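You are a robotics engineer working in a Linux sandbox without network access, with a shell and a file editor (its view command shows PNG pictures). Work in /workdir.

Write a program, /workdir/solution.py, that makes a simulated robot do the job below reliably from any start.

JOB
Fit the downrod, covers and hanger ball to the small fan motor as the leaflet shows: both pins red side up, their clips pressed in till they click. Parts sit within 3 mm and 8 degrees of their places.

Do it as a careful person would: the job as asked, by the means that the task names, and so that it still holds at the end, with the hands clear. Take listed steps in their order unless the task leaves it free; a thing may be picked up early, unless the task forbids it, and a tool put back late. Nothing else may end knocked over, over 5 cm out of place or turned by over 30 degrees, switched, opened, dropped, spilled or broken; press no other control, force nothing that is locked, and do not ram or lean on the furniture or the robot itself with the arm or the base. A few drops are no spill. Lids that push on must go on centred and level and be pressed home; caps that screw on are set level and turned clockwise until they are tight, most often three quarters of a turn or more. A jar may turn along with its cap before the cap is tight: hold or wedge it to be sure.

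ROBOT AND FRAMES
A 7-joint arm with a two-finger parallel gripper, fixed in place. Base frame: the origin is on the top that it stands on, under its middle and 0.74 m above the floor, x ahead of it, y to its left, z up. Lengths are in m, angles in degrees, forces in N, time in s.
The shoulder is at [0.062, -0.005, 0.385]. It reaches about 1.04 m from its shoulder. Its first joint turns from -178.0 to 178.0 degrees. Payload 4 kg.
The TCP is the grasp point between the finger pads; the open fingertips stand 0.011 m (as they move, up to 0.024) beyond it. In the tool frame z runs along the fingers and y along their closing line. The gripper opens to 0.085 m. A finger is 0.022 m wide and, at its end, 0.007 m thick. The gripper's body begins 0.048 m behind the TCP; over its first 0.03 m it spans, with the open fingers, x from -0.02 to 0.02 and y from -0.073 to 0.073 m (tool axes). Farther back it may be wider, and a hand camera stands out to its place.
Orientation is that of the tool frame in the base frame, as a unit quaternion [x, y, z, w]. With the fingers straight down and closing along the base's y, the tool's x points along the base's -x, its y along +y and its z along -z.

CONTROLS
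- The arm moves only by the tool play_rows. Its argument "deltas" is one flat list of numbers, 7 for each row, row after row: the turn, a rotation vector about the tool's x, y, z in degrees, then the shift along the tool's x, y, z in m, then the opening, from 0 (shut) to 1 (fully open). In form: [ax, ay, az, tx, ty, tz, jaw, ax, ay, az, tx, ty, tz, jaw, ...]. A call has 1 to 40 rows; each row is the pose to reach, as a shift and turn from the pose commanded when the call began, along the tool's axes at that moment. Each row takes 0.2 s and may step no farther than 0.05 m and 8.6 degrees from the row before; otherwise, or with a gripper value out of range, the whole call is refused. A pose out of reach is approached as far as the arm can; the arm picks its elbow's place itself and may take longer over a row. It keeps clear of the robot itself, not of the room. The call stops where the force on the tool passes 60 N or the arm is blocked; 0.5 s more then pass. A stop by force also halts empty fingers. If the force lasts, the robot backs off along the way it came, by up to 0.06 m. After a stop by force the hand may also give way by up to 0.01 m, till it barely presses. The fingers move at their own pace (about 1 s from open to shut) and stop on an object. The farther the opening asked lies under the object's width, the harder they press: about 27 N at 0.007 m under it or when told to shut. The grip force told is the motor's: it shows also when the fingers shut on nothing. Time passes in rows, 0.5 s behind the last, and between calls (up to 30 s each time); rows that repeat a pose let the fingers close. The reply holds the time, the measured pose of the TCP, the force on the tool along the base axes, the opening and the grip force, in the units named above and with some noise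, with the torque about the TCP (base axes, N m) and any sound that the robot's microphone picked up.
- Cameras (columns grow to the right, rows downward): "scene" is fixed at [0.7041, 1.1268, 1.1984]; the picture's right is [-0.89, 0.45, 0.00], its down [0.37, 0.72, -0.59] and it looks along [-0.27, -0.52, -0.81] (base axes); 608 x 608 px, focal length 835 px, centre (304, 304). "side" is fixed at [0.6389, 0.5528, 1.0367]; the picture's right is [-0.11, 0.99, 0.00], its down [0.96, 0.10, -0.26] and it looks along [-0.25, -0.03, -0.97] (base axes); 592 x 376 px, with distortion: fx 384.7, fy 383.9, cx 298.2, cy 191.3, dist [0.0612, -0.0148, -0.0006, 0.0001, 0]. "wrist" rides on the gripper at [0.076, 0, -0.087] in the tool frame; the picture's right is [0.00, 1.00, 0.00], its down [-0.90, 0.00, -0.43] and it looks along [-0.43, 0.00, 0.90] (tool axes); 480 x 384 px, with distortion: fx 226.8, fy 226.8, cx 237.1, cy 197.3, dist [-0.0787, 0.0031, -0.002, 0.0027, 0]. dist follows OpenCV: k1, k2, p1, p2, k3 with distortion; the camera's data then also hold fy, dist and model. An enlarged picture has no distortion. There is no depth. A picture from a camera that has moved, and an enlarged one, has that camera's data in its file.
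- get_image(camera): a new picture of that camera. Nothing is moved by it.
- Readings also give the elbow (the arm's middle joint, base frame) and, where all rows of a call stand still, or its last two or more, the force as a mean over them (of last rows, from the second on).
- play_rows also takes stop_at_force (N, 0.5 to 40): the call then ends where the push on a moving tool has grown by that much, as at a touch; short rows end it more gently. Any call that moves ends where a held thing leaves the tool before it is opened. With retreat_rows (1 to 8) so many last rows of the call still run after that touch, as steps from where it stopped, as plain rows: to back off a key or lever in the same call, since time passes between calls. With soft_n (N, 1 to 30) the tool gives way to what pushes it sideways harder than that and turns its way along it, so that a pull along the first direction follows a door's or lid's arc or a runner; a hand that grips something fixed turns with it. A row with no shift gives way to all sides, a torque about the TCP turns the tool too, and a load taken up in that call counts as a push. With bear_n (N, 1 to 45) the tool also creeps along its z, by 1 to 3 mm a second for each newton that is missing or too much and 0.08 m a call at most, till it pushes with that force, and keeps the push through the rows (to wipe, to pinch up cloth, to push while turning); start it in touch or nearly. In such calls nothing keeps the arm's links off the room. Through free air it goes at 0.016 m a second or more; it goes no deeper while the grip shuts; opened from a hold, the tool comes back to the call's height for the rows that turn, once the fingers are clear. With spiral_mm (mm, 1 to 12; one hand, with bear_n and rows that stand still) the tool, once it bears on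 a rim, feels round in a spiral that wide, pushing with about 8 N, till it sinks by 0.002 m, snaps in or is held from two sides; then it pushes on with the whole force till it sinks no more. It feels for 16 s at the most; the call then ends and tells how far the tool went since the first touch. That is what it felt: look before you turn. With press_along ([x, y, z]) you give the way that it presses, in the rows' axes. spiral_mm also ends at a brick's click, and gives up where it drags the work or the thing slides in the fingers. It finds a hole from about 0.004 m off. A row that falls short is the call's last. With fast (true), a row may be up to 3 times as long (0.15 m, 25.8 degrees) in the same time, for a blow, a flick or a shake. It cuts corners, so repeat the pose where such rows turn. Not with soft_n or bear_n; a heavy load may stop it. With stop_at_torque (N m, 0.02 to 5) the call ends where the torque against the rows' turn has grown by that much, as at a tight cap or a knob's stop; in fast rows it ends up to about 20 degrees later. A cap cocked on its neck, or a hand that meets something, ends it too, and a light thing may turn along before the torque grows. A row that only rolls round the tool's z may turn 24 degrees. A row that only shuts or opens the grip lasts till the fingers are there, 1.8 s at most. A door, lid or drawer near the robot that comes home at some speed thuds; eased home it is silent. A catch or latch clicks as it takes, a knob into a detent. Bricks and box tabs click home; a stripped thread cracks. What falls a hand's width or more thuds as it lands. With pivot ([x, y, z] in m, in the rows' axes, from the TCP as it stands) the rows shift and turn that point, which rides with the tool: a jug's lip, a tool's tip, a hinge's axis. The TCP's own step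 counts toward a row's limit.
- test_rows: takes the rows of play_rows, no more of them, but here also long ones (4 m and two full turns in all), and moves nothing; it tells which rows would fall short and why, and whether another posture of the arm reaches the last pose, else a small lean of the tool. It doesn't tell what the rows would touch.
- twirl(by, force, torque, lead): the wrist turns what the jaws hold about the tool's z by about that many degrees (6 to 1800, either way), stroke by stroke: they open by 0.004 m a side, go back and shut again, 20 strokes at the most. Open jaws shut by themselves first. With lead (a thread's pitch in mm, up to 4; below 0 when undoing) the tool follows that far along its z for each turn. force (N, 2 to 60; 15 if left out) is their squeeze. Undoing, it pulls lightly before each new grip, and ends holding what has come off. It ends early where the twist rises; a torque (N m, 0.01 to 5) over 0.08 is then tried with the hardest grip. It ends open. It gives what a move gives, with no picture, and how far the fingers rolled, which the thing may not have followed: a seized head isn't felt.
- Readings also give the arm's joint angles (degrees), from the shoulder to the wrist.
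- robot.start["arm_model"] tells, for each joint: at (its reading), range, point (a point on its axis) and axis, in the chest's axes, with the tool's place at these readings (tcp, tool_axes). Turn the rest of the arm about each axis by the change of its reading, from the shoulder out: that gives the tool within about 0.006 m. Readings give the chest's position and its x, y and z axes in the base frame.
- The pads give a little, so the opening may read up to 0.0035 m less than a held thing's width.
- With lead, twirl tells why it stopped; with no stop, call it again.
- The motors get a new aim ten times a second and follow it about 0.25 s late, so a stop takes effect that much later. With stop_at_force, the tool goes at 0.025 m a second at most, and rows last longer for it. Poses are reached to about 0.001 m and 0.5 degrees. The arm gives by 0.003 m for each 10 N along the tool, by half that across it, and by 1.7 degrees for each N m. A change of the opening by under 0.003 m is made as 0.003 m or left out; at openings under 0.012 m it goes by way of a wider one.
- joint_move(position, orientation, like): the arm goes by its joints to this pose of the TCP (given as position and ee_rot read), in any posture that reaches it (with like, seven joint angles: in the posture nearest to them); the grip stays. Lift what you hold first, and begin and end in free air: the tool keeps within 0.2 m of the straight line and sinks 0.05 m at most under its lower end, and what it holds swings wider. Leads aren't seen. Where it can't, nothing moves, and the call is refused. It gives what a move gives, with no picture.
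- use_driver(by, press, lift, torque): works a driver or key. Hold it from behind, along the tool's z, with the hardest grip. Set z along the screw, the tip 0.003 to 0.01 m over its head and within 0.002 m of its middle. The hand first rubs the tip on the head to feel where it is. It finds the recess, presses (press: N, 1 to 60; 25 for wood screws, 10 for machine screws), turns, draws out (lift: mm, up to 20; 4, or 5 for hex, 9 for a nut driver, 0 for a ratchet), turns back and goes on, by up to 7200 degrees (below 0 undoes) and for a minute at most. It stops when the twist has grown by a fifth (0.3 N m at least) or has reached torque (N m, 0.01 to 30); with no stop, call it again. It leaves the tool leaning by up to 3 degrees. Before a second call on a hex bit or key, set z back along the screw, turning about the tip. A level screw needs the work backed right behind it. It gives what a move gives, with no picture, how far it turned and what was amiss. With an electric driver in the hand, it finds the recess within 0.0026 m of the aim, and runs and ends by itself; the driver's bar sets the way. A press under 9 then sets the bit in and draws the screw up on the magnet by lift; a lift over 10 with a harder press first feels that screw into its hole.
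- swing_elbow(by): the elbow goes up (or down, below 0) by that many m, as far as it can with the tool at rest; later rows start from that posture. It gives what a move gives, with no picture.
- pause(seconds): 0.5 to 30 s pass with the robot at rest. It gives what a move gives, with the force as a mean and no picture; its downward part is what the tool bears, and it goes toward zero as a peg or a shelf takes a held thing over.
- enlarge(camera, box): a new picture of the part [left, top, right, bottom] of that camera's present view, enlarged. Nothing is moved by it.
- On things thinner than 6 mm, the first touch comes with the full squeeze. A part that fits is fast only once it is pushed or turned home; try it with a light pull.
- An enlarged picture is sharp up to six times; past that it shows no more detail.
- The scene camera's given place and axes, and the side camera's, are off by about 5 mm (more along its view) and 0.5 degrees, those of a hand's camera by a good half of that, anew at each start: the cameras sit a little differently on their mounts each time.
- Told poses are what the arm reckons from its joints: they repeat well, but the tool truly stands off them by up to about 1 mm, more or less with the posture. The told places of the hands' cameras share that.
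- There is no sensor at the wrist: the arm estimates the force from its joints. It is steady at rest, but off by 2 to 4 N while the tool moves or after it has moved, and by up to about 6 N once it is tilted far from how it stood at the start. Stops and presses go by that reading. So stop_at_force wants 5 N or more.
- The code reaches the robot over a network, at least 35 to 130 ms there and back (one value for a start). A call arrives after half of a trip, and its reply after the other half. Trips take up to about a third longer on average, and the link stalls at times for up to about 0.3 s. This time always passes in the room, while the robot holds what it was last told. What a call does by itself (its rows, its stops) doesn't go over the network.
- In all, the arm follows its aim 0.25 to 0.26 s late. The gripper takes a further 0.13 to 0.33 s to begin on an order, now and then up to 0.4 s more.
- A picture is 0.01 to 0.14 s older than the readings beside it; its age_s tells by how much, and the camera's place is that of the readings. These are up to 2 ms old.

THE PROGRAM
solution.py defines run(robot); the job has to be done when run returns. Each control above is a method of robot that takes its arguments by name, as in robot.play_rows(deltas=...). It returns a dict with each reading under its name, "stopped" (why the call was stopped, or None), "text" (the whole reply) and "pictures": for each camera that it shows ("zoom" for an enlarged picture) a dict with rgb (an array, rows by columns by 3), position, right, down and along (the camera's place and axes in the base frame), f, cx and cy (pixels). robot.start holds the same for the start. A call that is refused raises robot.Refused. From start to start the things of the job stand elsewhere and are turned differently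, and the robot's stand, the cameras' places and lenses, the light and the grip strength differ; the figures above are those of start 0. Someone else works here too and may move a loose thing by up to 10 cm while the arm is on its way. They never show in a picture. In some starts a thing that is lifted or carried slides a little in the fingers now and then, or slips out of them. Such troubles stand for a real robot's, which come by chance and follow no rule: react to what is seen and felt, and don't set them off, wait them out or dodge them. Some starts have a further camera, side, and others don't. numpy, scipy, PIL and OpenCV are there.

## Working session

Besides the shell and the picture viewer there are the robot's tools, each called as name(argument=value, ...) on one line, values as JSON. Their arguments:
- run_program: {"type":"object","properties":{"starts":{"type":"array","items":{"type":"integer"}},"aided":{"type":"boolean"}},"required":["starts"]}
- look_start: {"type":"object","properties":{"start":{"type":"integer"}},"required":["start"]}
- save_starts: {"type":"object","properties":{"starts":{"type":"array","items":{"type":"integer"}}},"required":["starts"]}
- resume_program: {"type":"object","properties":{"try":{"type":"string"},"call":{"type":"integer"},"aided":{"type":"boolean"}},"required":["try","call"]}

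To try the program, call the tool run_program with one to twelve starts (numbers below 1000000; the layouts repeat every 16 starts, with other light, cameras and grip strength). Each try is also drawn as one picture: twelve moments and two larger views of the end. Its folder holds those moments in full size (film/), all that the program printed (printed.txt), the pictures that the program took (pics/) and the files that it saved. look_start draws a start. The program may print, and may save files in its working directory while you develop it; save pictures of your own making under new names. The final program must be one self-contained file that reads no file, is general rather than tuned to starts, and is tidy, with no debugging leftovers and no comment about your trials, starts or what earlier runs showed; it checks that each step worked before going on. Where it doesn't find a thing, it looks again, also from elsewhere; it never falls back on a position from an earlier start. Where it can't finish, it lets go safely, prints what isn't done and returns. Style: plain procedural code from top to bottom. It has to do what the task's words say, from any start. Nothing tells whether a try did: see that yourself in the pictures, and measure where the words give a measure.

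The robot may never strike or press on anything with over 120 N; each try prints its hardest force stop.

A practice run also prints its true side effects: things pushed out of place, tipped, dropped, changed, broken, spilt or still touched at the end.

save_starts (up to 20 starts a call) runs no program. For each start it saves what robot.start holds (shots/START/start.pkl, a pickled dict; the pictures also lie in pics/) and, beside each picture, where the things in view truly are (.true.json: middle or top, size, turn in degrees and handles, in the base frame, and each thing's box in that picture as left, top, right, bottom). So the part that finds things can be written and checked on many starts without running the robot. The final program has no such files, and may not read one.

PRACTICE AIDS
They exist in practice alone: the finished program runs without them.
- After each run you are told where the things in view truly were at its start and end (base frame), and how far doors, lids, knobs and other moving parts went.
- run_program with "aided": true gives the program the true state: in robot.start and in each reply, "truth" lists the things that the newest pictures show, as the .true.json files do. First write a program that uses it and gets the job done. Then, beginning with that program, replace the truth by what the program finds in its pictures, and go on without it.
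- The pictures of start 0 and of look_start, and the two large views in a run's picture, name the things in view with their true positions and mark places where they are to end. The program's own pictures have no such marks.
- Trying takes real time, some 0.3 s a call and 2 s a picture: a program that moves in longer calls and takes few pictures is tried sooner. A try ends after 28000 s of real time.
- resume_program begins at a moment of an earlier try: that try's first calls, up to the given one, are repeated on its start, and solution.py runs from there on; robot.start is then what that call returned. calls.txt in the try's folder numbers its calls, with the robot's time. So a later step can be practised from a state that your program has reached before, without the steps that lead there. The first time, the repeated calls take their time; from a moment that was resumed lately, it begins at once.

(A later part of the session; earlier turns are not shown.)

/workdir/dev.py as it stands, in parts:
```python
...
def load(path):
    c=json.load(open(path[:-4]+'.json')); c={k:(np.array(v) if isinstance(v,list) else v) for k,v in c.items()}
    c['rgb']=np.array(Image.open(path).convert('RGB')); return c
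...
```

```bash
cd /workdir && cat src/e_plan.py && cat dev.py && cat ov.py sl.sh
```

```text
# ---------------------------------------------------------------- choosing grips

# How a part may rest on a level top, as turns about its y: first as it is needed, then ever farther from that.
TILTS = dict(rod=(0, 90), pin=(-6.6, 90), clip=(0, 90, -90), cover=(0, 96.5), ring=(0,), canopy=(0, 51, 180), ball=(0, 103, 180))


def kind(name):
    return name.split()[-1]


def grounded(part, T):
    """The part turned as T turns it, with its middle over the origin and its lowest point level with that."""
    middle = carry(T, SHAPES[part]["bound"][0])
    return shift(-middle[0], -middle[1], -carry(T, SHAPES[part]["skin"])[:, 2].min()) @ T


def rests(part):
    return [grounded(part, turn(Y, tilt)) for tilt in TILTS[part]]


def grip(rotation, point, across, depth, width, opening, cost=0.0, makeshift=False):
    """A way to hold a part: the point, in the part's frame, lies so far across the pads and so deep between them.

    A makeshift grip only serves to bring the part to a better place."""
    pinch = np.array([across, 0, fingertip(width) - depth])
    return dict(T=shift(point) @ rotation @ shift(-pinch), pinch=pinch, width=width, opening=opening, cost=cost,
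                makeshift=makeshift, tight=False)


def present_grip(name):
    """The grip in which the held part is seen to be."""
    return dict(things[name]["way"], T=inverse(things[name]["T"]), slack=1.0)


def head_grip(roll, side, lean, depth, skew=0, outward=0.0):
    """By two sides of a pin's head, the pads ending flush with it or so much farther out."""
    flush = 11 - (5 - depth * np.sin(np.radians(lean))) / np.cos(np.radians(lean))
    return grip(turn(X, roll) @ hand_turn(90 - 90 * side + skew, side * lean), (5.5 + outward, 0, 0), -side * flush * (lean >= 0),
                depth, (14 if roll % 180 else 12) + abs(skew) / 11, 24 + abs(skew) / 8,
                abs(lean) / 4 - 4 * depth + 5 * abs(skew) + 10 * outward, skew != 0)


def pin_grips():
    """By two sides of the head; by the head's ends, over the shank; or by the shank."""
    ways = []
    for roll, side in product((0, 90, 180, 270), (1, -1)):
        for lean, depth, skew in product((-45, -35, -25, -12, 0, 10, 18, 25, 35, 50), (3, 1.5, 0, -1.5), (0, -25, 25)):
            ways.append(head_grip(roll, side, lean, depth, skew))
        for lean, across in product((0, 15, 25, 35, 45, 55, 65), (-9, -6, -1, 1, 6, 9)):
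            ways.append(grip(turn(X, roll + (90 - lean if roll % 180 else lean)) @ hand_turn(90 * side), (5.5, 0, 0), across,
                             -4.3 if lean == 45 else -3.7, 11, 22, 20 + abs(lean - 40) / 2 + abs(across), True))
        for lean, low in product((-35, -45, -55), (-2.5, -1.5)):
            ways.append(grip(turn(X, roll) @ hand_turn(90 - 90 * side, side * lean), carry(turn(X, roll), (-21, 0, low)),
                             -11 * side, 0, 6, 20, 60 + low))
    for roll, side, lean, along, depth in product(range(0, 360, 15), (1, -1), (-40, -20, 0, 20, 40), (-14, -22, -32), (3, 1.2)):
        ways.append(grip(turn(X, roll) @ hand_turn(90 - 90 * side, side * lean), (along, 0, 0), 8 * side * np.sign(lean),
                         depth, 6, 16, 130 + abs(lean) / 2 - along - 5 * depth, True))
    return ways


def rolling_grips():
    """By the outer end of the head of a pin in its hole, which leaves room to roll the hand with it.

    Such a pin can't pop out, so the pads need not be square to the head."""
    ways = []
    for aslant, lean, roll, side in product((0, 15, -15, 30, -30), (18, 25, 10, 35), (0, 90, 180, 270), (1, -1)):
        way = head_grip(roll, side, lean, 2.5, outward=3.5)
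        ways.append(dict(way, T=turn(X, aslant) @ way["T"], width=way["width"] + abs(aslant) / 12, opening=21 + abs(aslant) / 10,
                         cost=way["cost"] + 3 * abs(aslant)))
    return ways


def clip_grips():
    """By the faces of the loop, with a corner of the pads, from the side to which it bulges."""
    ways = []
    for side, lean, y, z in product((1, -1), (0, 12, 25, 32, 40), (-6, -2, 1, 2.5, 3.5, 4.5, 5.5), (27, 29, 31, 32.5, 34)):
        way = grip(hand_turn(90 * side, side * lean), (0, y, z), -11 * side, 0, WIRE, 13)
        across, _, along = carry(inverse(way["T"]), SHAPES["clip"]["lines"][:, :3]).T
        ways.append(dict(way, cost=40 - np.sum((np.abs(across) < 11) & (along < fingertip(WIRE)))))
    return ways


def loop_pinches():
    """Ways to come down round the outer part of a clip's loop, for which there is room even beside the rod."""
    return [grip(hand_turn(90 * side, side * lean), (0, y, 33), -11 * side, 0, 7, 7.5, 10 * y + lean / 3)
            for y, lean, side in product((4.5, 5.5, 6.5), (12, 25, 32, 40), (1, -1))]


def fingertip_presses():
    """Ways to set the fingertips astride the top of a clip's loop, which then can't slip aside."""
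    return [grip(hand_turn(90 + 90 * side, side * lean), LOOP_TOP, -across * side, 0, 9, 9, lean + across + 6 * (side < 0))
            for lean, across, side in product((0, 5, 9, 14), (0, 4, 7), (1, -1))]


@cache
def grips(part):
    """The ways to hold a part, the best first. Tight ones, for want of room, open less and go nearer to things."""
    around, steep, across = range(0, 360, 15), (-55, -45, -35, 35, 45), (-115, -90, -65, 65, 90, 115)
    if part == "rod":
        ways = [grip(hand_turn(a, lean), (0, 0, 136), 0, 12, 21.3, 40, abs(lean) + abs(wrapped(a, 180)) / 3)
                for a in around for lean in (0, -12, -24)]
        ways += [grip(hand_turn(a, lean), (0, 0, 128), 0, 1.5, 21.3, 36, 90) for a in range(0, 360, 5) for lean in steep]
        ways += [grip(hand_turn(a, lean), (0, 0, 76), 0, 3, 21.3, 36, 150, True) for a in range(0, 360, 10) for lean in across]
    elif part == "ball":
        ways = [grip(hand_turn(a, lean), (0, 0, 41), 0, 11, 32, 50, abs(lean)) for a in around for lean in (0, -12, -24)]
        ways += [grip(hand_turn(a, lean), (0, 0, 39), 0, 6, 32, 50, 40 + abs(lean)) for a in around for lean in steep]
        ways += [grip(hand_turn(a, lean), (0, 0, 17), 0, 4, 45.5, 64, 200, True) for a in around for lean in (-135, -145, 135, 145)]
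        ways += [grip(hand_turn(a, lean), (0, 0, 33), 0, 5, 32, 50, 150, True) for a in around for lean in across]
    elif part == "cover":
        ways = [grip(hand_turn(a, lean), (0, 0, 74.5), -4, 8, 36, 56, abs(lean + 42)) for a in around for lean in (-42, -50)]
        ways += [grip(hand_turn(a, lean), (0, 0, 75), 0, 5, 36, 56, 150, True) for a in around for lean in across]
    elif part == "ring":
        ways = [grip(hand_turn(a, lean), (0, 0, 2), -10.5, 0.5, 58, 76, abs(lean + 44)) for a in around for lean in (-44, -52)]
    elif part == "canopy":
        ways = [grip(turn(Z, a) @ turn(Y, 16) @ hand_turn(side, lean), carry(turn(Z, a), (56.5, 0, 45)), 0, 7, 3.8, 20, abs(lean))
                for a in around for side in (90, 270) for lean in (0, -15)]
    elif part == "clip":
        ways = clip_grips()
    else:
        ways = pin_grips()
    ways += [dict(way, opening=way["width"] + 6, cost=way["cost"] + 250, tight=True) for way in ways if part != "clip"]
    return sorted(ways, key=lambda way: way["cost"])


def floor_distance(part, T):
    """How far a part at T is off the board and the table; below zero, how deep it is in them."""
    points = carry(inverse(kit()) @ T, SHAPES[part]["skin"])
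    return float(min(SHAPES["board"]["distance"](points).min(), points[:, 2].min()))


def hand_room(T, width, without):
    return clearance(carry(T, hand_shape(width)["skin"]), without)


def points_down(T):
    return T[2, 2] < -0.45


def above(T, height):
    """The tool's pose from which it comes down on T in the plane of its pads."""
    return shift(height * unit(Z - T[2, 1] * T[:3, 1])) @ T


def awkwardness(T):
    found = postures(T, rig["joints"])
    return min((abs(q[2]) + 0.15 * abs(q[4]) + 0.15 * abs(q[6]) + 2 * max(0, 25 - q[3]) + np.abs(beyond_range(q, 15)).sum()
                for q in found), default=np.inf)


def cost_of_taking(name, way, pose, margin=0.0):
    """How awkward it is for the open hand to come down on the part at this pose; infinite if it can't."""
    T = pose @ way["T"]
    if not (points_down(T) and in_reach(T, 6 + 3 * margin) and in_reach(above(T, 45), 6 + 3 * margin)):
        return np.inf
    gap, margin = floor_distance(kind(name), pose), margin - 0.6 * way["tight"]
    T = shift(0, 0, -gap * (abs(gap) < 2.5)) @ T   # a part that seems all but to touch the floor does
    clear = (min(hand_room(T, w, [name]) for w in (way["width"], way["opening"])) > 1.0 + margin
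             and hand_room(T, way["opening"], [name, "board", "table"]) > 2.5 + margin
             and all(hand_room(above(T, h), way["opening"], [name]) > 4 + 3 * min(margin, 0) for h in (15, 30, 50, 80, 120, 170)))
    return way["cost"] + max(awkwardness(T), awkwardness(above(T, 45))) if clear else np.inf


def cheapest(options, cost, tries):
    """The first few options whose cost is finite, as pairs of cost and option, the cheapest first."""
    rated = ((c, option) for option in options if np.isfinite(c := cost(option)))
    return sorted(islice(rated, tries), key=lambda pair: pair[0])


def cost_of_fitting(name, way, goal, known):
    """How awkward it is to bring the part through the goal's poses with this grip; infinite if it can't be done."""
    tools, slack = [pose @ way["T"] for pose in goal["poses"]], way.get("slack", 0.0)
    key = tuple(np.round(tools[0].ravel(), 2))
    if key not in known:
        clear = not way["makeshift"] and all(points_down(T) and in_reach(T, 6 - 3 * slack) for T in tools)
        clear = clear and all(hand_room(T, way["width"], [name]) > 0.6 - slack for T in tools)
        clear = clear and hand_room(tools[0], way["width"] + 3.5, [name]) > -0.7 - slack
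        known[key] = max(awkwardness(T) for T in tools) if clear else np.inf
    return goal["cost"] + known[key]


def is_vacant(name, T):
    """Whether nothing else is known to be where this part would be."""
    column = carry(T, SHAPES[kind(name)]["bound"][0]) + np.outer(range(-8, 9, 4), Z)
    return clearance(column, [name, "board", "table", "holders"]) > 2


def holder_poses(name):
    """The poses that the part would have in the kit's holders for it, as far as these are empty."""
    poses = dict(rod=[shift(*ROD_HOLDER, BOARD_TOP) @ turn(Z, 25)], clip=[shift(x, y - 2.4, 13.7) for x, y in CLIP_BLOCKS])
    return [kit() @ T for T in poses.get(kind(name), []) if is_vacant(name, kit() @ T)]


def free_spots(name):
    """Open places on the board, in easy reach, the roomiest first."""
    spots = []
    for x, y in product(range(-320, 321, 20), range(-140, 81, 20)):
        spot = carry(kit(), [x, y, BOARD_TOP])
        room = clearance(spot[None] + [0, 0, 12], [name, "board", "table"])
        far = np.linalg.norm((spot - rig["arm"]["points"][0])[:2]) / rig["arm"]["span"]
        if room > things[name]["shape"]["bound"][1] + 8:
            way_there = np.linalg.norm(spot - pose_of(name)[:3, 3])
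            spots.append((min(room, 90) - 300 * max(0, abs(far - 0.72) - 0.1) - 0.05 * way_there, spot))
    apart_spots = []
    for _, spot in sorted(spots, key=lambda pair: -pair[0]):
        if all(np.linalg.norm(spot - other) > 55 for other in apart_spots):
            apart_spots.append(spot)
    return apart_spots


def places(name, rest):
    """For each spot, the poses in which the part may be laid down so. An upright rod or clip goes into its holder."""
    if kind(name) == "clip" and rest[2, 2] > 0.999:
        return [[T, turned_about(T, carry(T, [0, 2.4, 0]), turn(Z, 180))] for T in holder_poses(name)]
    spots = [T[:3, 3] for T in holder_poses(name) if rest[2, 2] > 0.999] + free_spots(name)[:8]
    return [[shift(spot) @ turn(Z, yaw) @ rest for yaw in range(0, 360, 20)] for spot in spots]


def clears_floor(part, rest, way):
    T = rest @ way["T"]
    return points_down(T) and (part == "clip" or carry(T, hand_shape(way["opening"])["skin"])[:, 2].min() > 0.4)


def plan_taking(name, goals, relay=True, more_ways=()):
    """A grip and the goal that it leads to; or, failing that, a grip and a place to lay the part down first.

    A held part keeps its grip. Returns None if there is no plan."""
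    part, pose, known = kind(name), pose_of(name), {}
    ways = sorted([*grips(part), *more_ways], key=lambda way: way["cost"])

    def best_goal(way):
        return min(((cost_of_fitting(name, way, goal, known), goal) for goal in goals), key=lambda pair: pair[0])

    def taking(at, rest, tries):
        """The grips that can take the part at a pose and then fit it or, given a rest, lay it down so."""
        in_hand = at is pose and things[name]["held"]

        def cost(way):
            if not points_down(at @ way["T"]) or rest is not None and not clears_floor(part, rest, way):
                return np.inf
            onward = best_goal(way)[0] if rest is None else 0.0
            return onward if in_hand or np.isinf(onward) else onward + cost_of_taking(name, way, at)
        return cheapest([present_grip(name)] if in_hand else ways, cost, tries)

    for _, way in taking(pose, None, 24):
        return way, best_goal(way)[1], None
    if not relay or not any(np.isfinite(best_goal(way)[0]) for way in ways):
        return None
    upright, *fallen = rests(part)[:1 if part in ("rod", "clip") else 2]
    steps = [(upright, None), (grounded(part, pose), upright)]
    for rest, next_rest in steps + [step for T in fallen for step in ((T, upright), (grounded(part, pose), T))]:
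        firsts = taking(pose, rest, 40)
        for poses in places(name, rest) if firsts else []:
            plans = []
            for place in poses:
                for cost, (first, way) in cheapest(firsts, lambda f: cost_of_taking(name, f[1], place, -0.8), 1):
                    plans += [(first + cost + onward, way, place) for onward, _ in taking(place, next_rest, 1)]
            if plans:
                _, way, place = min(plans, key=lambda plan: plan[0])
                return way, None, place
    return None


import json,numpy as np,cv2
from PIL import Image
def load(path):
    c=json.load(open(path[:-4]+'.json')); c={k:(np.array(v) if isinstance(v,list) else v) for k,v in c.items()}
    c['rgb']=np.array(Image.open(path).convert('RGB')); return c
def pr(c,P):
    d=np.array(P)-c['position']; z=d@c['along']
    return np.stack([c['f']*(d@c['right'])/z+c['cx']-.5,c['f']*(d@c['down'])/z+c['cy']-.5],-1)
def rect(c,O,ex,ey,xr,yr,res=0.1,grid=5,shift=(0,0)):
    """rectified picture on a plane, mm grid"""
    xs=np.arange(xr[0],xr[1],res); ys=np.arange(yr[1],yr[0],-res)
    X,Y=np.meshgrid(xs,ys); P=np.array(O)+(X[...,None]*np.array(ex)+Y[...,None]*np.array(ey))/1000
    uv=(pr(c,P)+shift).astype(np.float32); im=cv2.remap(c['rgb'],uv[...,0],uv[...,1],cv2.INTER_CUBIC)
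    ov=im.copy()
    for x in range(int(np.ceil(xr[0]/grid))*grid,int(xr[1]),grid):
        u=int(round((x-xr[0])/res)); cv2.line(ov,(u,0),(u,len(ys)),(0,255,255),1); 
    for y in range(int(np.ceil(yr[0]/grid))*grid,int(yr[1]),grid):
        v=int(round((yr[1]-y)/res)); cv2.line(ov,(0,v),(len(xs),v),(0,255,255),1)
    im=cv2.addWeighted(im,.75,ov,.25,0)
    for x in range(int(np.ceil(xr[0]/grid))*grid,int(xr[1]),grid): cv2.putText(im,str(x),(int((x-xr[0])/res)+1,10),0,.35,(255,0,255))
    for y in range(int(np.ceil(yr[0]/grid))*grid,int(yr[1]),grid): cv2.putText(im,str(y),(0,int((yr[1]-y)/res)-1),0,.35,(255,0,255))
    return im
def tile(ims,cols,out):
    h=max(i.shape[0] for i in ims);w=max(i.shape[1] for i in ims)
    W=np.zeros((h*((len(ims)+cols-1)//cols),w*cols,3),np.uint8)
    for k,i in enumerate(ims): W[(k//cols)*h:(k//cols)*h+i.shape[0],(k%cols)*w:(k%cols)*w+i.shape[1]]=i
    Image.fromarray(W).save(out)
import pickle,core
from core import *
np.set_printoptions(precision=2,suppress=True,linewidth=200)
def lenses(): return dict(wrist=estimate(np.eye(4),[3,3,4,.3,.3,.3]),scene=estimate(np.eye(4),[5,5,10,.5,.5,.5]))
def view(run,n,lens=None):
    d=pickle.load(open(f'runs/{run}/view{n:03d}.pkl','rb')); p=d['picture']; p['rgb']=cv2.imdecode(p['rgb'],1)
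    if lens is None:
        lens=lenses()
        for k in lens: lens[k]['T']=d['lens'][k]
    if 'arm' not in rig: set_up(types.SimpleNamespace(start=pickle.load(open('shots/0/start.pkl','rb'))))
    if 'arm' in d: rig['arm']=d['arm']
    rig['joints']=d['joints'] if 'joints' in d else (postures(d['tool'],np.zeros(7)) or [np.zeros(7)])[0]
    rig.update(tool=d['tool'],width=d['width'],mount=d['mount'],lens=lens,drift=d.get('drift',np.eye(4)))
    v=make_view(p,d['camera']); v.update(id=n,things=d['things'],truth=d['truth'],call=d['call'],reading=d['tool']); return v
def draw(v,bodies=(),scale=1,others=(),text='',crop=None):
    im=cv2.resize(v['rgb'],None,fx=scale,fy=scale,interpolation=cv2.INTER_CUBIC if scale>1 else cv2.INTER_AREA)
    for b in bodies:
        P,T=outline(v,b,[o for o in others if o is not b])
        for u in (project(v,carry(placed(b,v),P))+.5)*scale-.5: im[min(int(round(u[1])),im.shape[0]-1),min(int(round(u[0])),im.shape[1]-1)]=(255,0,255)
    if crop: im=np.ascontiguousarray(im[int(crop[1]*scale):int(crop[3]*scale),int(crop[0]*scale):int(crop[2]*scale)])
    cv2.putText(im,f"{v.get('id','')} {text}",(2,12),0,.45,(0,255,255)); return im
def pt(T): return '%s %s'%(np.round(T[:3,3],2),np.round(Rotation.from_matrix(T[:3,:3]).as_euler('ZYX',degrees=True),2))
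from scipy.spatial import cKDTree
from scipy.optimize import least_squares
def refine(pairs,unknowns,par,rebuild,reaches=(6,4,3,2),others=(),psig=2.0):
    """joint fit of poses and shape parameters; rebuild(par) resets the bodies' shapes"""
    keys=list(par); p00=np.array([par[k] for k in keys],float)
    for reach in reaches:
        rebuild(par); obs=[]; pairs=[(v,b) for v,b in pairs if len(outline(v,b,[o for o in others if o is not b])[0])>3]
        for v,b in pairs:
            P,T=outline(v,b,[o for o in others if o is not b]); px,n=pixels_and_normals(v,b,P,T); o,c=nearest_edges(v,px,n,reach)
            obs.append((P,T,px+o[:,None]*n,n,np.sqrt(c)))
        T0=[u['T'].copy() for u in unknowns]; last=[None]
        def res(x):
            if last[0] is None or np.any(last[0]!=x[:len(keys)]):
                par.update(zip(keys,x)); rebuild(par); last[0]=x[:len(keys)].copy()
            out=[(x[:len(keys)]-p00)/psig]
            for i,u in enumerate(unknowns):
                d=x[len(keys)+6*i:][:6]; u['T']=T0[i]@shift(d[:3])@turn(d[3:]); E=inverse(u['prior'])@u['T']; out.append(np.r_[E[:3,3],turn_vector(E)]/u['spread'])
            for (v,b),(P,T,t,n,c) in zip(pairs,obs):
                Q,U=edges_from(b['shape'],carry(inverse(placed(b,v)),eye_pose(v)[:3,3]))
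                j=cKDTree(np.c_[Q,3*U]).query(np.c_[P,3*T])[1]
                Q=Q[j]+U[j]*np.sum((P-Q[j])*U[j],1)[:,None]
                r=np.sum((project(v,carry(placed(b,v),Q))-t)*n,1); s=0.4*reach
                out.append(c*r/np.sqrt(1+(r/s)**2))
            return np.concatenate(out)
        x=np.r_[[par[k] for k in keys],np.zeros(6*len(unknowns))]
        for it in range(3):
            r=res(x); J=np.array([(res(x+0.004*e)-r)/0.004 for e in np.eye(len(x))]).T
            d=np.linalg.lstsq(J,-r,rcond=None)[0]
            x=min((x+a*d for a in (0,.1,.3,.6,1)),key=lambda y:np.sum(res(y)**2))
        res(x)
    print({k:round(float(v),2) for k,v in par.items()},np.array([support(v,b,others) for v,b in pairs]))

import types,glob
def truth_of(n):
    tr={}
    for f in sorted(glob.glob(f'shots/{n}/pics/*.true.json')):
        for t in json.load(open(f))['things']: tr[(t['name'],tuple(t['centre']))]=t
    return list(tr.values())
def true_things(tr):
    out={}
    rod=[t for t in tr if 'short' in t['name']][0]
    K=shift(rod['centre'][0]*1000,rod['centre'][1]*1000,0)@turn(Z,rod['yaw']-25)@shift(-175,-65,0)
    for n in ('motor','board','holders'): out[n]=estimate(K,[1,1,.4,.05,.05,.3],SHAPES[n])
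    k=0
    for t in tr:
        n=t['name'].split()[-1].replace('downrod','rod'); T=shift(np.array(t['centre'])*1000)@turn(Z,t['yaw'])
        if n=='pin':
            k+=1; R=turn(Y,-t['tilt']) if t['tilt']<60 else turn(Y,-5)@turn(X,90)
            out['pin %d'%k]=estimate(T@R@shift(16,0,0),[1]*6,SHAPES['pin'])
        elif n in ('rod','cover','ring','canopy','ball'):
            if t['tilt']>2: T=shift(T[:3,3])@turn(K[:3,0],t['tilt'])
            out[n]=estimate(T@shift(0,0,-SHAPES[n]['bound'][0][2]),[1]*6,SHAPES[n])
    for i,(x,y) in enumerate(CLIP_BLOCKS): out['clip %d'%(i+1)]=estimate(K@shift(x,y-3.5,13.2)@turn(X,1.),[1]*6,SHAPES['clip'])
    return out
def world(n):
    st=pickle.load(open(f'shots/{n}/start.pkl','rb')); set_up(types.SimpleNamespace(start=st)); things.update(true_things(truth_of(n))); return st
def state(run,n):
    s=pickle.load(open(f'runs/{run}/state{n:03d}.pkl','rb')); rig.clear(); things.clear(); rig.update(s['rig'])
    for k,t in s['things'].items(): things[k]=dict(t,shape=SHAPES[k.split()[-1]])
# ov.py run cols width names ids... : saved views with the outlines of the named things as believed when the picture was taken
import sys
from dev import *
run,cols,w,names=sys.argv[1],int(sys.argv[2]),int(sys.argv[3]),[n.replace('_',' ') for n in sys.argv[4].split(',') if n!='-']
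ims=[]
for n in sys.argv[5:]:
    v=view(run,int(n)); B={k:dict(T=T,held=h,shape=SHAPES[k.split()[-1]]) for k,(T,h) in v['things'].items()}
    ims.append(draw(v,[B[k] for k in names if k in B],scale=min(w/v['rgb'].shape[1],0.8*w/v['rgb'].shape[0]),others=list(B.values())))
tile(ims,cols,'v/a.png'); print('ok')
#!/bin/bash
# sl.sh RUN FROMPATTERN NLINES [nth]: compact log excerpt
n=$(grep -n -- "$2" runs/$1/log.txt | sed -n "${4:-1}p" | cut -d: -f1)
tail -n +$n runs/$1/log.txt | grep -v "enlarge\|pause\|get_image\|view.*scene\|rod change" | sed 's/  */ /g; s/\. / /g; s/\.\]/]/g; s/OBSERVE//; s/drift.*//; s/.stop_at_force.: //; s/change.*now//; s/row.*//; s/play_//; s/view \([0-9]*\) wrist/v\1/; s/\[ /[/g; s/ \]/]/g' | cut -c1-150 | head -$3 | awk '{ if ($1 ~ /^v[0-9]/ || $1=="ok" || $1=="BAD") printf "%s", $0; else print }'
```

```bash
cd /workdir && python3 -m t.lowroll 025_start184 025_start181 025_start182 025_start185 025_start186 025_start187 025_start176; ls runs | tail -30
```

```text
025_start184 v80[>> bring_in lower pin]:3 v84[>> bring_in lower pin]:1 v135[>> let_go lower clip]:4 v143[>> press_down lower clip 4 4]:0 v185[>> pick canopy]:40 v221[>> slide_home ball]:46 v225[>> slide_home ball]:48 v261[>> slide_home upper pin]:50 v265[>> slide_home upper pin]:52 v269[>> slide_home upper pin]:57 v273[>> slide_home upper pin]:62 v302[>> let_go upper clip]:76
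025_start181 v69[>> bring_in lower pin]:2 v97[>> let_go lower pin]:0 v122[>> press_down lower clip 9.6]:4 v124[>> press_down lower clip 9.6]:1 v126[>> let_go lower clip]:7 v134[>> roll_upright lower pin]:0 v180[>> pick canopy]:20 v256[>> lift upper pin]:22 v296[>> slide_home upper pin]:24 v302[>> slide_home upper pin]:30 v314[>> slide_home upper pin]:32 v318[>> let_go upper pin]:34 v341[>> press_down upper clip 8.3]:32 v343[>> let_go upper clip]:50
025_start182 v65[>> bring_in lower pin]:1 v95[>> let_go lower pin]:30 v103[>> roll_upright lower pin]:3 v109[>> let_go lower pin]:0 v130[>> find_hole lower clip]:5 v132[>> press_down lower clip 9.3]:3 v134[>> let_go lower clip]:1 v172[>> pick canopy]:8 v217[>> slide_home ball]:5 v255[>> slide_home upper pin]:0 v269[>> slide_home upper pin]:3 v273[>> let_go upper pin]:0
025_start185 v62[>> bring_in lower pin]:1 v123[>> press_down lower clip 9.0]:5 v125[>> press_down lower clip 9.0]:1 v149[>> slide_home cover]:5 v194[>> slide_home canopy]:3 v249[>> slide_home upper pin]:1
025_start186 v60[>> bring_in lower pin]:0 v84[>> let_go lower pin]:2 v100[>> let_go lower pin]:0 v123[>> press_down lower clip 9.8]:4 v125[>> let_go lower clip]:0
025_start187 v65[>> bring_in lower pin]:1
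025_start176 v57[>> bring_in lower pin]:0 v83[>> let_go lower pin]:2 v99[>> let_go lower pin]:0 v289[>> press_down upper clip 4 4]:3 v299[>> slide_home upper pin]:1
017_start143
019_start154
019_start155
019_start157
019_start158
019_start160
019_start162
019_start164
019_start165
019_start167
019_start169
019_start172
019_start175
020_start175
021_start175
022_start175
023_start175
024_start175
025_start176
025_start177
025_start178
025_start179
025_start180
025_start181
025_start182
025_start183
025_start184
025_start185
025_start186
025_start187
```

```bash
cd /workdir && ./sl.sh 025_start184 "DONE lower clip" 130
```

```text
DONE lower clip [-0.2 0.8 1.2] [-19.5 0.4 96.5] [0.1 -1.1 -0.3]
==== checkpoint lower clip call 341
PLAN cover cpu 9 ('[-6.4 -3.7 88.6] [30 -42 180]', 'w 36 cost 0', 'direct short 0 roll 0')
>> pick cover
 #342  t 488.4 [-34.9 3.1 208.9] [-0.4 -9 179.6] F [-2.1 -0.5 2.4] w 55.9 
 #343  t 490.8 [-35.2 3.1 309.9] [-0.4 -9 179.5] F [-0.7 -0.1 2.4] w 55.9 
 #344 joint t 494.3 [158.1 -122.5 309.3] [-15.1 -42.4 -179.8] F [-1.3 -1.6 5.6] w 55.9 [-12 41 -40 93 49 16 -25]
 #345  t 496.5 [158.4 -123.1 142.3] [-15.3 -42.4 -179.7] F [-1.3 -1.3 4.8] w 55.9 
 v145 ok ['cover'] [] 0.89 [[0.78, 0.67], [0.98, 0.91]]  cover  [164.6 -123.4 9.1] [15 -0.1 0.1] 
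 #349  {8} t 500.9 [156.4 -121.9 113.2] [-15.1 -42 -179.9] F [-0.7 -1 6.7] w 55.9 
 v147 ok ['cover'] [] 0.91 [[0.82, 0.67], [0.98, 0.49]]  cover  [164.7 -123.8 9] [15 -0.1 0] 
 #353  {8} t 505.5 [155.8 -121.6 97.5] [-15.1 -41.9 -179.9] F [-0.4 -0.7 5] w 55.9 
 #354  t 507.4 [155.8 -121.6 97.6] [-15.1 -42 -179.9] F [-0.4 -0.8 5.1] w 35.1 
>> lift cover
 #355  {20} t 509.2 [155.4 -121.5 111.9] [-15.1 -42 -179.9] F [-1.6 -0.5 4.4] w 35.1 
 #356  t 511.4 [155.8 -121.8 142.5] [-15.1 -41.9 -179.9] F [-2.2 -0.6 4.4] w 35.1 
 v149 ok ['cover'] [] 0.83 [[0.69, 0.57], [0.94, 0.4]]  cover  [164.7 -123.7 54.3] [15 -0.1 -0] 
 v151LIKELIEST cover of 36 q 0.81 colour 0.94 [0.3 -0.2 0.4] [0 -0.2 -0.1] cpu 2
SLID? cover False
>> bring_in cover
 #362  t 518.9 [155.8 -122 369.4] [-15.1 -41.9 -179.9] F [-0.9 -2.8 5.2] w 35.1 
 #363 joint t 521.9 [-7 3.9 369.8] [-29.5 -42 179.9] F [-1.1 -0.7 4.2] w 35.1 [22 5 -5 125 45 12 -53]
 #364  t 522.9 [-7 4 354.5] [-29.4 -41.9 -179.9] F [-1.1 -0.3 4] w 35.1 
 v153 ok ['motor'] [] 0.81 [[0.67, 0.23], [0.9, 0.78]]  motor  [0.8 0.1 -0] [-0.8 0 0] 
 v155 ok ['cover', 'rod'] ['motor'] 0.75 [[0.69, 0.57], [0.82, 0.66]]  cover  [-0.8 0.9 267.4] [0.6 -0.1 -0.3] misfit [185.6 0.4 0.6]
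 v157LIKELIEST cover of 36 q 0.79 colour 1.00 [-0.1 0.2 -0] [0 0.1 0.2] cpu 2
SLID? cover False
 #372  {8} t 529.5 [-8.1 4.6 336.7] [-30.2 -42.3 -179.8] F [-1.8 -0.4 4.1] w 35.1 
 v159 ok ['cover', 'rod'] ['motor'] 0.77 [[0.73, 0.57], [0.8, 0.67]]  cover  [-1 1.3 249.8] [0.1 -0.5 -0.2] misfit [167.9 0.6 0.3]
 #376  {8} t 533.1 [-9.6 3.9 331.5] [-30 -42.6 -179.3] F [-2.4 -1 4.1] w 35.1 
 v161 ok ['cover', 'rod'] ['motor'] 0.74 [[0.7, 0.57], [0.79, 0.67]]  cover  [-1.8 0.3 245.1] [0.6 -0.9 -0.1] misfit [163.3 0.3 0.1]
 #380  {8} t 539.7 [-8.3 4.2 280.5] [-29.5 -43 -179.9] F [-0.7 0 4.7] w 35.1 
>> slide_home cover
 #381  {7.0} t 548.3 [-7.6 3.8 220.6] [-29.5 -43 -179.9] F [-1.4 -1.3 5] w 35.1 
 #382  {7.0} t 556.0 [-6.4 3.6 169.6] [-29.7 -43.1 -179.8] F [-0.6 -1.5 9.2] w 35.1 
 v163 ok ['cover', 'rod'] ['motor'] 0.70 [[0.64, 0.19], [0.75, 0.63]]  cover  [0 -0.4 82.4] [0.6 -0.1 0] misfit [0.5 0.9 0.3]
>> let_go cover
 #386  t 560.6 [-6.8 3.8 169.5] [-29.7 -43 -179.7] F [-1.3 -1.1 6.1] w 56.4 
 #387  t 563.0 [-6.8 3.8 218.3] [-29.7 -43.1 -179.8] F [-1 0 4.9] w 56.4 
 v165 ok ['cover', 'rod'] ['motor'] 0.75 [[0.6, 0.35], [0.87, 0.95]]  cover  [0.5 -0.2 82] [0.6 -0 0.1] misfit [0.1 0.4 0.5]
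DONE cover [0.1 0.4 0.5] [0.5 -0.2 82] [0.6 -0 0.1]
==== checkpoint cover call 390
PLAN ring cpu 6 ('[-4.1 -4.1 23.2] [45 -44 180]', 'w 58 cost 0', 'direct short 0 roll 0')
>> pick ring
 #391  t 572.6 [-6.8 3.8 218.2] [-29.7 -43.1 -179.8] F [-1 0.3 5.1] w 76.4 
 #392  t 575.6 [-6 4.5 340] [-29.3 -42.9 179.9] F [-1.1 -0.7 4.7] w 76.4 
 #393 joint t 580.4 [-337.7 -99.1 339.9] [-1 -43.5 -179.1] F [-1.1 -1.3 5.7] w 76.4 [-57 13 9 125 135 -70 -43]
 #394  t 583.4 [-337.4 -99.2 77.7] [-0.9 -43.6 -179.3] F [-0.6 -1.5 6.4] w 76.4 
 v167 ok ['ring'] [] 0.85 [[0.85, 0.65], [0.0, 0.0]]  ring  [-332.1 -96.8 10.2] [44.9 0.5 1] 
 #398  {8} t 587.6 [-339 -97.7 48.1] [-0.3 -42.6 -179.3] F [-1 -1.7 6.1] w 76.4 
 v169 ok ['ring'] [] 0.87 [[0.87, 0.65], [0.0, 0.0]]  ring  [-332.2 -96.6 10.2] [44.9 0.1 1.1] 
 #402  {8} t 592.0 [-338.7 -97.2 33.6] [-0.5 -43.1 -179.1] F [-0.9 -0.9 6.8] w 76.4 
 #403  t 594.3 [-338.7 -97 33.6] [-0.5 -43.1 -179.1] F [-1 -0.8 7.1] w 58.1 
>> lift ring
 #404  {20} t 596.1 [-338.8 -97.2 47.7] [-0.5 -43 -179.2] F [-1.1 -0.1 4.7] w 58.1 
 #405  t 598.1 [-338.9 -97.2 78.5] [-0.5 -43 -179.2] F [-0.8 -0.1 5.4] w 58.1 
 v171 ok ['ring'] [] 0.90 [[0.9, 0.65], [0.0, 0.0]]  ring  [-332.1 -96.6 54.8] [45.2 -0.3 0.7] 
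>> bring_in ring
 #409  t 603.7 [-338.7 -96.5 310.5] [-0.5 -43 -179] F [0.4 -0.4 5.4] w 58.1 
 REFUSED joint_move it found no way there; nothing moved [40 16 3 129 93 24 -122]
 #410 test_
 #411  t 609.0 [-3.6 4.1 309.5] [-44.2 -43.3 179.9] F [-2 -2.5 3.5] w 58.1 
 #412  t 610.1 [-3.7 4.6 286.8] [-44.2 -43.3 179.9] F [-1.1 -1.3 4.2] w 58.1 
 v173 ok ['rod'] [] 0.88 [[0.86, 0.22], [0.9, 0.46]]  v175 ok ['ring', 'cover', 'rod'] [] 0.93 [[0.93, 0.65], [0.89, 0.23]]  ring  [1.6 0 263.5] [0.8 -0 -0.6] misfit [119.2 0.7 0.9]
 cover  [1 0.2 82.3] [1 0.4 0.2] misfit [0.5 0.4 0.9]
 #418  {8} t 614.8 [-3.7 3 272.4] [-44.5 -42.9 -179.7] F [-1.1 -1.1 4.2] w 58.1 
 v177 ok ['ring', 'cover', 'rod'] [] 0.91 [[0.91, 0.65], [0.92, 0.23]]  ring  [1.6 -1.1 248.7] [0.7 0.3 -0.2] misfit [104.5 1 0.5]
 cover  [1 0.3 82.2] [1 -0 0.2] misfit [0.3 0.4 0.6]
 #422  {8} t 621.8 [-3.4 3.5 203.8] [-44.6 -42.7 -179] F [-0.7 -0.7 4.7] w 58.1 
 v179 ok ['ring', 'cover', 'rod'] [] 0.88 [[0.87, 0.55], [0.9, 0.19]]  ring  [2.1 -0.2 180.1] [1 0.1 0.8] misfit [36.3 0.9 0.7]
 cover  [1.2 0.2 81.9] [1 0 0.1] misfit [-0.1 0.3 0.6]
 #426  {8} t 624.8 [-4.6 4.2 197.4] [-44.3 -43.1 -179.5] F [-0.1 -1.2 4.8] w 58.1 
>> slide_home ring
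 #427  {7.0} t 629.4 [-4.4 4 168.4] [-44.4 -43.1 -179.4] F [-2 -0.4 5.8] w 58.1 
 v181 ok ['ring', 'cover', 'rod'] [] 0.83 [[0.75, 0.25], [0.94, 0.13]]  ring  [1.4 0.1 144.1] [1 -0.3 0.2] misfit [0.5 0.1 0.5]
 cover  [1.3 0.1 81.6] [1 0.2 0.1] misfit [-0.4 0.2 0.7]
>> let_go ring
 #431  t 632.8 [-5.1 4.3 167.7] [-44.4 -43.1 -179.4] F [-1 -0.6 5.2] w 75.9 
 #432  t 635.1 [-4.9 4.2 217.6] [-44.4 -43.2 -179.4] F [0 -1 3.4] w 75.9 
 v183 ok ['ring', 'cover', 'rod'] [] 0.92 [[0.88, 0.38], [0.93, 0.32]]  ring  [1.4 0.4 143.9] [1 -0 0.4] misfit [0.3 0.4 0.5]
 cover  [1.2 0.4 81.5] [1 0.4 0.2] misfit [-0.5 0.2 0.8]
DONE ring [0.3 0.4 0.5] [1.4 0.4 143.9] [1 -0 0.4]
==== checkpoint ring call 435
PLAN canopy cpu 5 ('[53.1 30.7 61.9] [-60 0 164]', 'w 4 cost 0', 'direct short 0 roll 0')
>> pick canopy
 #436  t 645.0 [-5.3 4.3 217.5] [-44.3 -43.2 -179.5] F [-0.9 -1.9 4] w 21.3 
 #437  t 647.3 [-3.7 4.9 281.4] [-44.4 -43.6 -179.2] F [-0.2 -1.3 3.2] w 20.0 STOP 
 #438 joint t 653.3 [-136.2 29.6 280.1] [-105 0.1 164] F [-0.1 -0.1 0.4] w 20.0 [20 26 0 101 3 69 -82]
 #439  t 655.5 [-136.1 29.2 113.6] [-105 0.1 163.9] F [-0.5 -0.6 0.7] w 20.0 
 v185 ok ['canopy'] [] 0.95 [[0.96, 0.71], [0.95, 0.82]]  canopy  [-208.3 48.4 8.7] [-120 0.1 0.1] 
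```

```bash
cd /workdir && cat > t/tr1.py <<'E'
import pickle,sys,re,numpy as np
run=sys.argv[1]
for n in range(int(sys.argv[2]),int(sys.argv[3])):
    d=pickle.load(open(f'runs/{run}/view{n:03d}.pkl','rb'))
    K=np.linalg.inv(d['things']['motor'][0])
    out=[]
    for t in d['truth'] or []:
        c=K[:3,:3]@(np.array(t['centre'])*1000)+K[:3,3]
        if np.hypot(*c[:2])<45 and c[2]>60 and c[2]<200: out.append('%s %s t%s y%.0f'%(t['name'].split()[-1],np.round(c,1).tolist(),t.get('tilt'),(t['yaw']+np.degrees(np.arctan2(K[1,0],K[0,0]))+180)%360-180))
    print(n,d['camera'][0],d['call'],' | '.join(out))
E
python3 -m t.tr1 025_start184 141 190 | awk 'NR%2==1'; python3 - <<'E'
import pickle
d=pickle.load(open('/workdir/runs/025_start184/view143.pkl','rb'))
for t in d['truth']: print(t)
E
```

```text
141 w 330 downrod [-1.3, -1.2, 166.9] t0 y0 | pin [-0.6, -0.5, 106.9] t4 y0 | clip [-21.8, 3.6, 117.9] t9 y2 | motor [-1.3, -1.2, 65.9] t0 y0
143 w 338 downrod [-1.3, -1.2, 166.9] t0 y0 | pin [-0.6, -0.5, 106.9] t0 y0 | clip [-21.8, 2.2, 116.9] t0 y1 | motor [-1.3, -1.2, 65.9] t0 y0
145 w 347 downrod [-1.3, -1.2, 166.9] t0 y0 | pin [-0.6, -0.5, 106.9] t0 y0 | clip [-21.8, 2.2, 116.9] t0 y1 | motor [-1.3, -1.2, 65.9] t0 y0
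147 w 351 downrod [-1.3, -1.2, 166.9] t0 y0 | pin [-0.6, -0.5, 106.9] t0 y0 | clip [-21.8, 2.2, 116.9] t0 y1 | motor [-1.3, -1.2, 65.9] t0 y0
149 w 358 downrod [-1.3, -1.2, 166.9] t0 y0 | pin [-0.6, -0.5, 106.9] t0 y0 | clip [-21.8, 2.2, 116.9] t0 y1 | motor [-1.3, -1.2, 65.9] t0 y0
151 w 360 downrod [-1.3, -1.2, 166.9] t0 y0 | pin [-0.6, -0.5, 106.9] t0 y0 | clip [-21.8, 2.2, 116.9] t0 y1 | motor [-1.3, -1.2, 65.9] t0 y0
153 w 366 downrod [-1.3, -1.2, 166.9] t0 y0 | pin [-0.6, -0.5, 106.9] t0 y0 | clip [-21.8, 2.2, 116.9] t0 y1 | motor [-1.3, -1.2, 65.9] t0 y0
155 w 368 downrod [-2.4, -0.8, 166.9] t0 y1 | pin [-1.7, -0.1, 106.9] t0 y1 | clip [-23.0, 2.5, 116.9] t0 y2 | motor [-2.4, -0.8, 65.9] t0 y1
157 w 370 downrod [-2.4, -0.8, 166.9] t0 y1 | pin [-1.7, -0.1, 106.9] t0 y1 | clip [-23.0, 2.5, 116.9] t0 y2 | motor [-2.4, -0.8, 65.9] t0 y1
159 w 374 downrod [-2.4, -0.8, 166.9] t0 y1 | pin [-1.7, -0.1, 106.9] t0 y1 | clip [-23.0, 2.5, 116.9] t0 y2 | motor [-2.4, -0.8, 65.9] t0 y1
161 w 378 downrod [-2.4, -0.8, 166.9] t0 y1 | pin [-1.7, -0.1, 106.9] t0 y1 | clip [-23.0, 2.5, 116.9] t0 y2 | motor [-2.4, -0.8, 65.9] t0 y1
163 w 384 downrod [-1.0, -0.8, 166.9] t1 y2 | cover [-1.0, -0.8, 125.9] t0 y-18 | pin [-1.7, -0.1, 106.9] t0 y2 | clip [-23.0, 2.5, 117.9] t0 y2 | motor [-2.4, -0.8, 65.9] t0 y1
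165 w 389 downrod [-2.4, -0.8, 166.9] t0 y2 | cover [-1.0, -0.8, 125.9] t0 y-18 | pin [-1.7, -0.1, 106.9] t1 y1 | clip [-22.3, 3.2, 116.9] t1 y2 | motor [-2.4, -0.8, 65.9] t0 y1
167 w 396 downrod [-2.4, -0.8, 166.9] t0 y2 | cover [-1.0, -0.8, 125.9] t0 y-18 | pin [-1.7, -0.1, 106.9] t1 y1 | clip [-22.3, 3.2, 116.9] t1 y2 | motor [-2.4, -0.8, 65.9] t0 y1
169 w 400 downrod [-2.4, -0.8, 166.9] t0 y2 | cover [-1.0, -0.8, 125.9] t0 y-18 | pin [-1.7, -0.1, 106.9] t1 y1 | clip [-22.3, 3.2, 116.9] t1 y2 | motor [-2.4, -0.8, 65.9] t0 y1
171 w 407 downrod [-2.4, -0.8, 166.9] t0 y2 | cover [-1.0, -0.8, 125.9] t0 y-18 | pin [-1.7, -0.1, 106.9] t0 y1 | clip [-22.3, 3.2, 116.9] t0 y2 | motor [-2.4, -0.8, 65.9] t0 y1
173 w 414 downrod [-2.4, -0.8, 166.9] t0 y2 | cover [-1.0, -0.8, 125.9] t0 y-18 | pin [-1.7, -0.1, 106.9] t0 y1 | clip [-22.3, 3.2, 116.9] t0 y2 | motor [-2.4, -0.8, 65.9] t0 y1
175 w 416 downrod [-3.0, -1.1, 166.9] t0 y1 | cover [-1.6, -1.1, 125.9] t0 y-19 | pin [-2.3, -0.4, 106.9] t0 y0 | clip [-22.8, 3.0, 116.9] t0 y1 | motor [-3.0, -1.1, 65.9] t0 y0
177 w 420 downrod [-3.0, -1.1, 166.9] t0 y1 | cover [-1.6, -1.1, 125.9] t0 y-19 | pin [-2.3, -0.4, 106.9] t0 y0 | clip [-22.8, 3.0, 116.9] t0 y1 | motor [-3.0, -1.1, 65.9] t0 y0
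179 w 424 downrod [-3.0, -1.1, 166.9] t0 y1 | cover [-1.6, -1.1, 125.9] t0 y-19 | ring [-0.9, -0.3, 184.9] t0 y23 | pin [-2.3, -0.4, 106.9] t0 y0 | clip [-22.8, 3.0, 116.9] t0 y1 | motor [-3.0, -1.1, 65.9] t0 y0
181 w 429 downrod [-3.0, -1.1, 166.9] t0 y1 | cover [-1.6, -1.1, 125.9] t0 y-19 | ring [-1.6, -1.1, 148.9] t0 y23 | pin [-2.3, -0.4, 106.9] t0 y0 | clip [-22.8, 3.0, 116.9] t0 y1 | motor [-3.0, -1.1, 65.9] t0 y0
183 w 434 downrod [-3.0, -1.1, 166.9] t0 y1 | cover [-1.6, -1.1, 125.9] t0 y-19 | ring [-2.3, -0.4, 148.9] t0 y22 | pin [-2.3, -0.4, 106.9] t0 y0 | clip [-22.8, 3.0, 116.9] t0 y1 | motor [-3.0, -1.1, 65.9] t0 y0
185 w 441 downrod [-3.7, -0.4, 166.9] t0 y1 | cover [-4.4, 0.3, 125.9] t0 y-18 | ring [-5.1, 1.0, 148.9] t0 y23 | pin [-3.0, 0.3, 106.9] t40 y1 | clip [-23.6, 9.4, 112.9] t40 y1 | motor [-3.0, 0.3, 65.9] t0 y0
187 w 445 downrod [-3.7, -0.4, 166.9] t0 y1 | cover [-4.4, 0.3, 125.9] t0 y-18 | ring [-5.1, 1.0, 148.9] t0 y23 | pin [-3.0, 0.3, 106.9] t40 y1 | clip [-23.6, 9.4, 112.9] t40 y1 | motor [-3.0, 0.3, 65.9] t0 y0
189 w 452 downrod [-3.7, -0.4, 166.9] t0 y1 | cover [-4.4, 0.3, 125.9] t0 y-18 | ring [-5.1, 1.0, 148.9] t0 y23 | pin [-3.0, 0.3, 106.9] t40 y1 | clip [-23.6, 9.4, 112.9] t40 y1 | motor [-3.0, 0.3, 65.9] t0 y0
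{'name': 'short downrod', 'centre': [0.511, 0.182, 0.167], 'size': [0.021, 0.021, 0.152], 'yaw': 45.0, 'tilt': 0, 'foot_top_z': [0.091, 0.243]}
{'name': 'cross pin', 'centre': [0.858, 0.34, 0.013], 'size': [0.054, 0.012, 0.014], 'yaw': -85.0, 'tilt': 10, 'foot_top_z': [0.001, 0.025]}
{'name': 'coupling cover', 'centre': [0.714, 0.211, 0.053], 'size': [0.086, 0.084, 0.088], 'yaw': 40.0, 'tilt': 0, 'foot_top_z': [0.009, 0.097]}
{'name': 'trim ring', 'centre': [0.344, -0.121, 0.014], 'size': [0.058, 0.057, 0.01], 'yaw': 112.0, 'tilt': 0, 'foot_top_z': [0.009, 0.019]}
{'name': 'white canopy', 'centre': [0.329, 0.07, 0.035], 'size': [0.121, 0.118, 0.053], 'yaw': -12.0, 'tilt': 0, 'foot_top_z': [0.009, 0.062]}
{'name': 'hanger ball', 'centre': [0.666, 0.416, 0.035], 'size': [0.046, 0.046, 0.052], 'yaw': 15.0, 'tilt': 0, 'foot_top_z': [0.009, 0.061]}
{'name': 'cross pin', 'centre': [0.511, 0.183, 0.107], 'size': [0.054, 0.012, 0.014], 'yaw': 45.0, 'tilt': 0, 'foot_top_z': [0.1, 0.114]}
{'name': 'spring clip', 'centre': [0.445, -0.041, 0.034], 'size': [0.001, 0.014, 0.041], 'yaw': 45.0, 'tilt': 2, 'foot_top_z': [0.014, 0.055]}
{'name': 'spring clip', 'centre': [0.494, 0.17, 0.117], 'size': [0.001, 0.014, 0.041], 'yaw': 46.0, 'tilt': 0, 'foot_top_z': [0.097, 0.138]}
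{'name': 'small fan motor', 'centre': [0.511, 0.182, 0.066], 'size': [0.21, 0.21, 0.114], 'yaw': 45.0, 'tilt': 0, 'foot_top_z': [0.009, 0.123]}
{'name': 'green kit board', 'centre': [0.532, 0.161, 0.017], 'size': [0.72, 0.32, 0.033], 'yaw': 45.0, 'tilt': 0, 'foot_top_z': [0.0, 0.033]}
{'name': 'downrod leaflet', 'centre': [0.306, 0.363, 0.133], 'size': [0.42, 0.193, 0.265], 'yaw': 39.0, 'tilt': 0, 'foot_top_z': [0.0, 0.265]}
```

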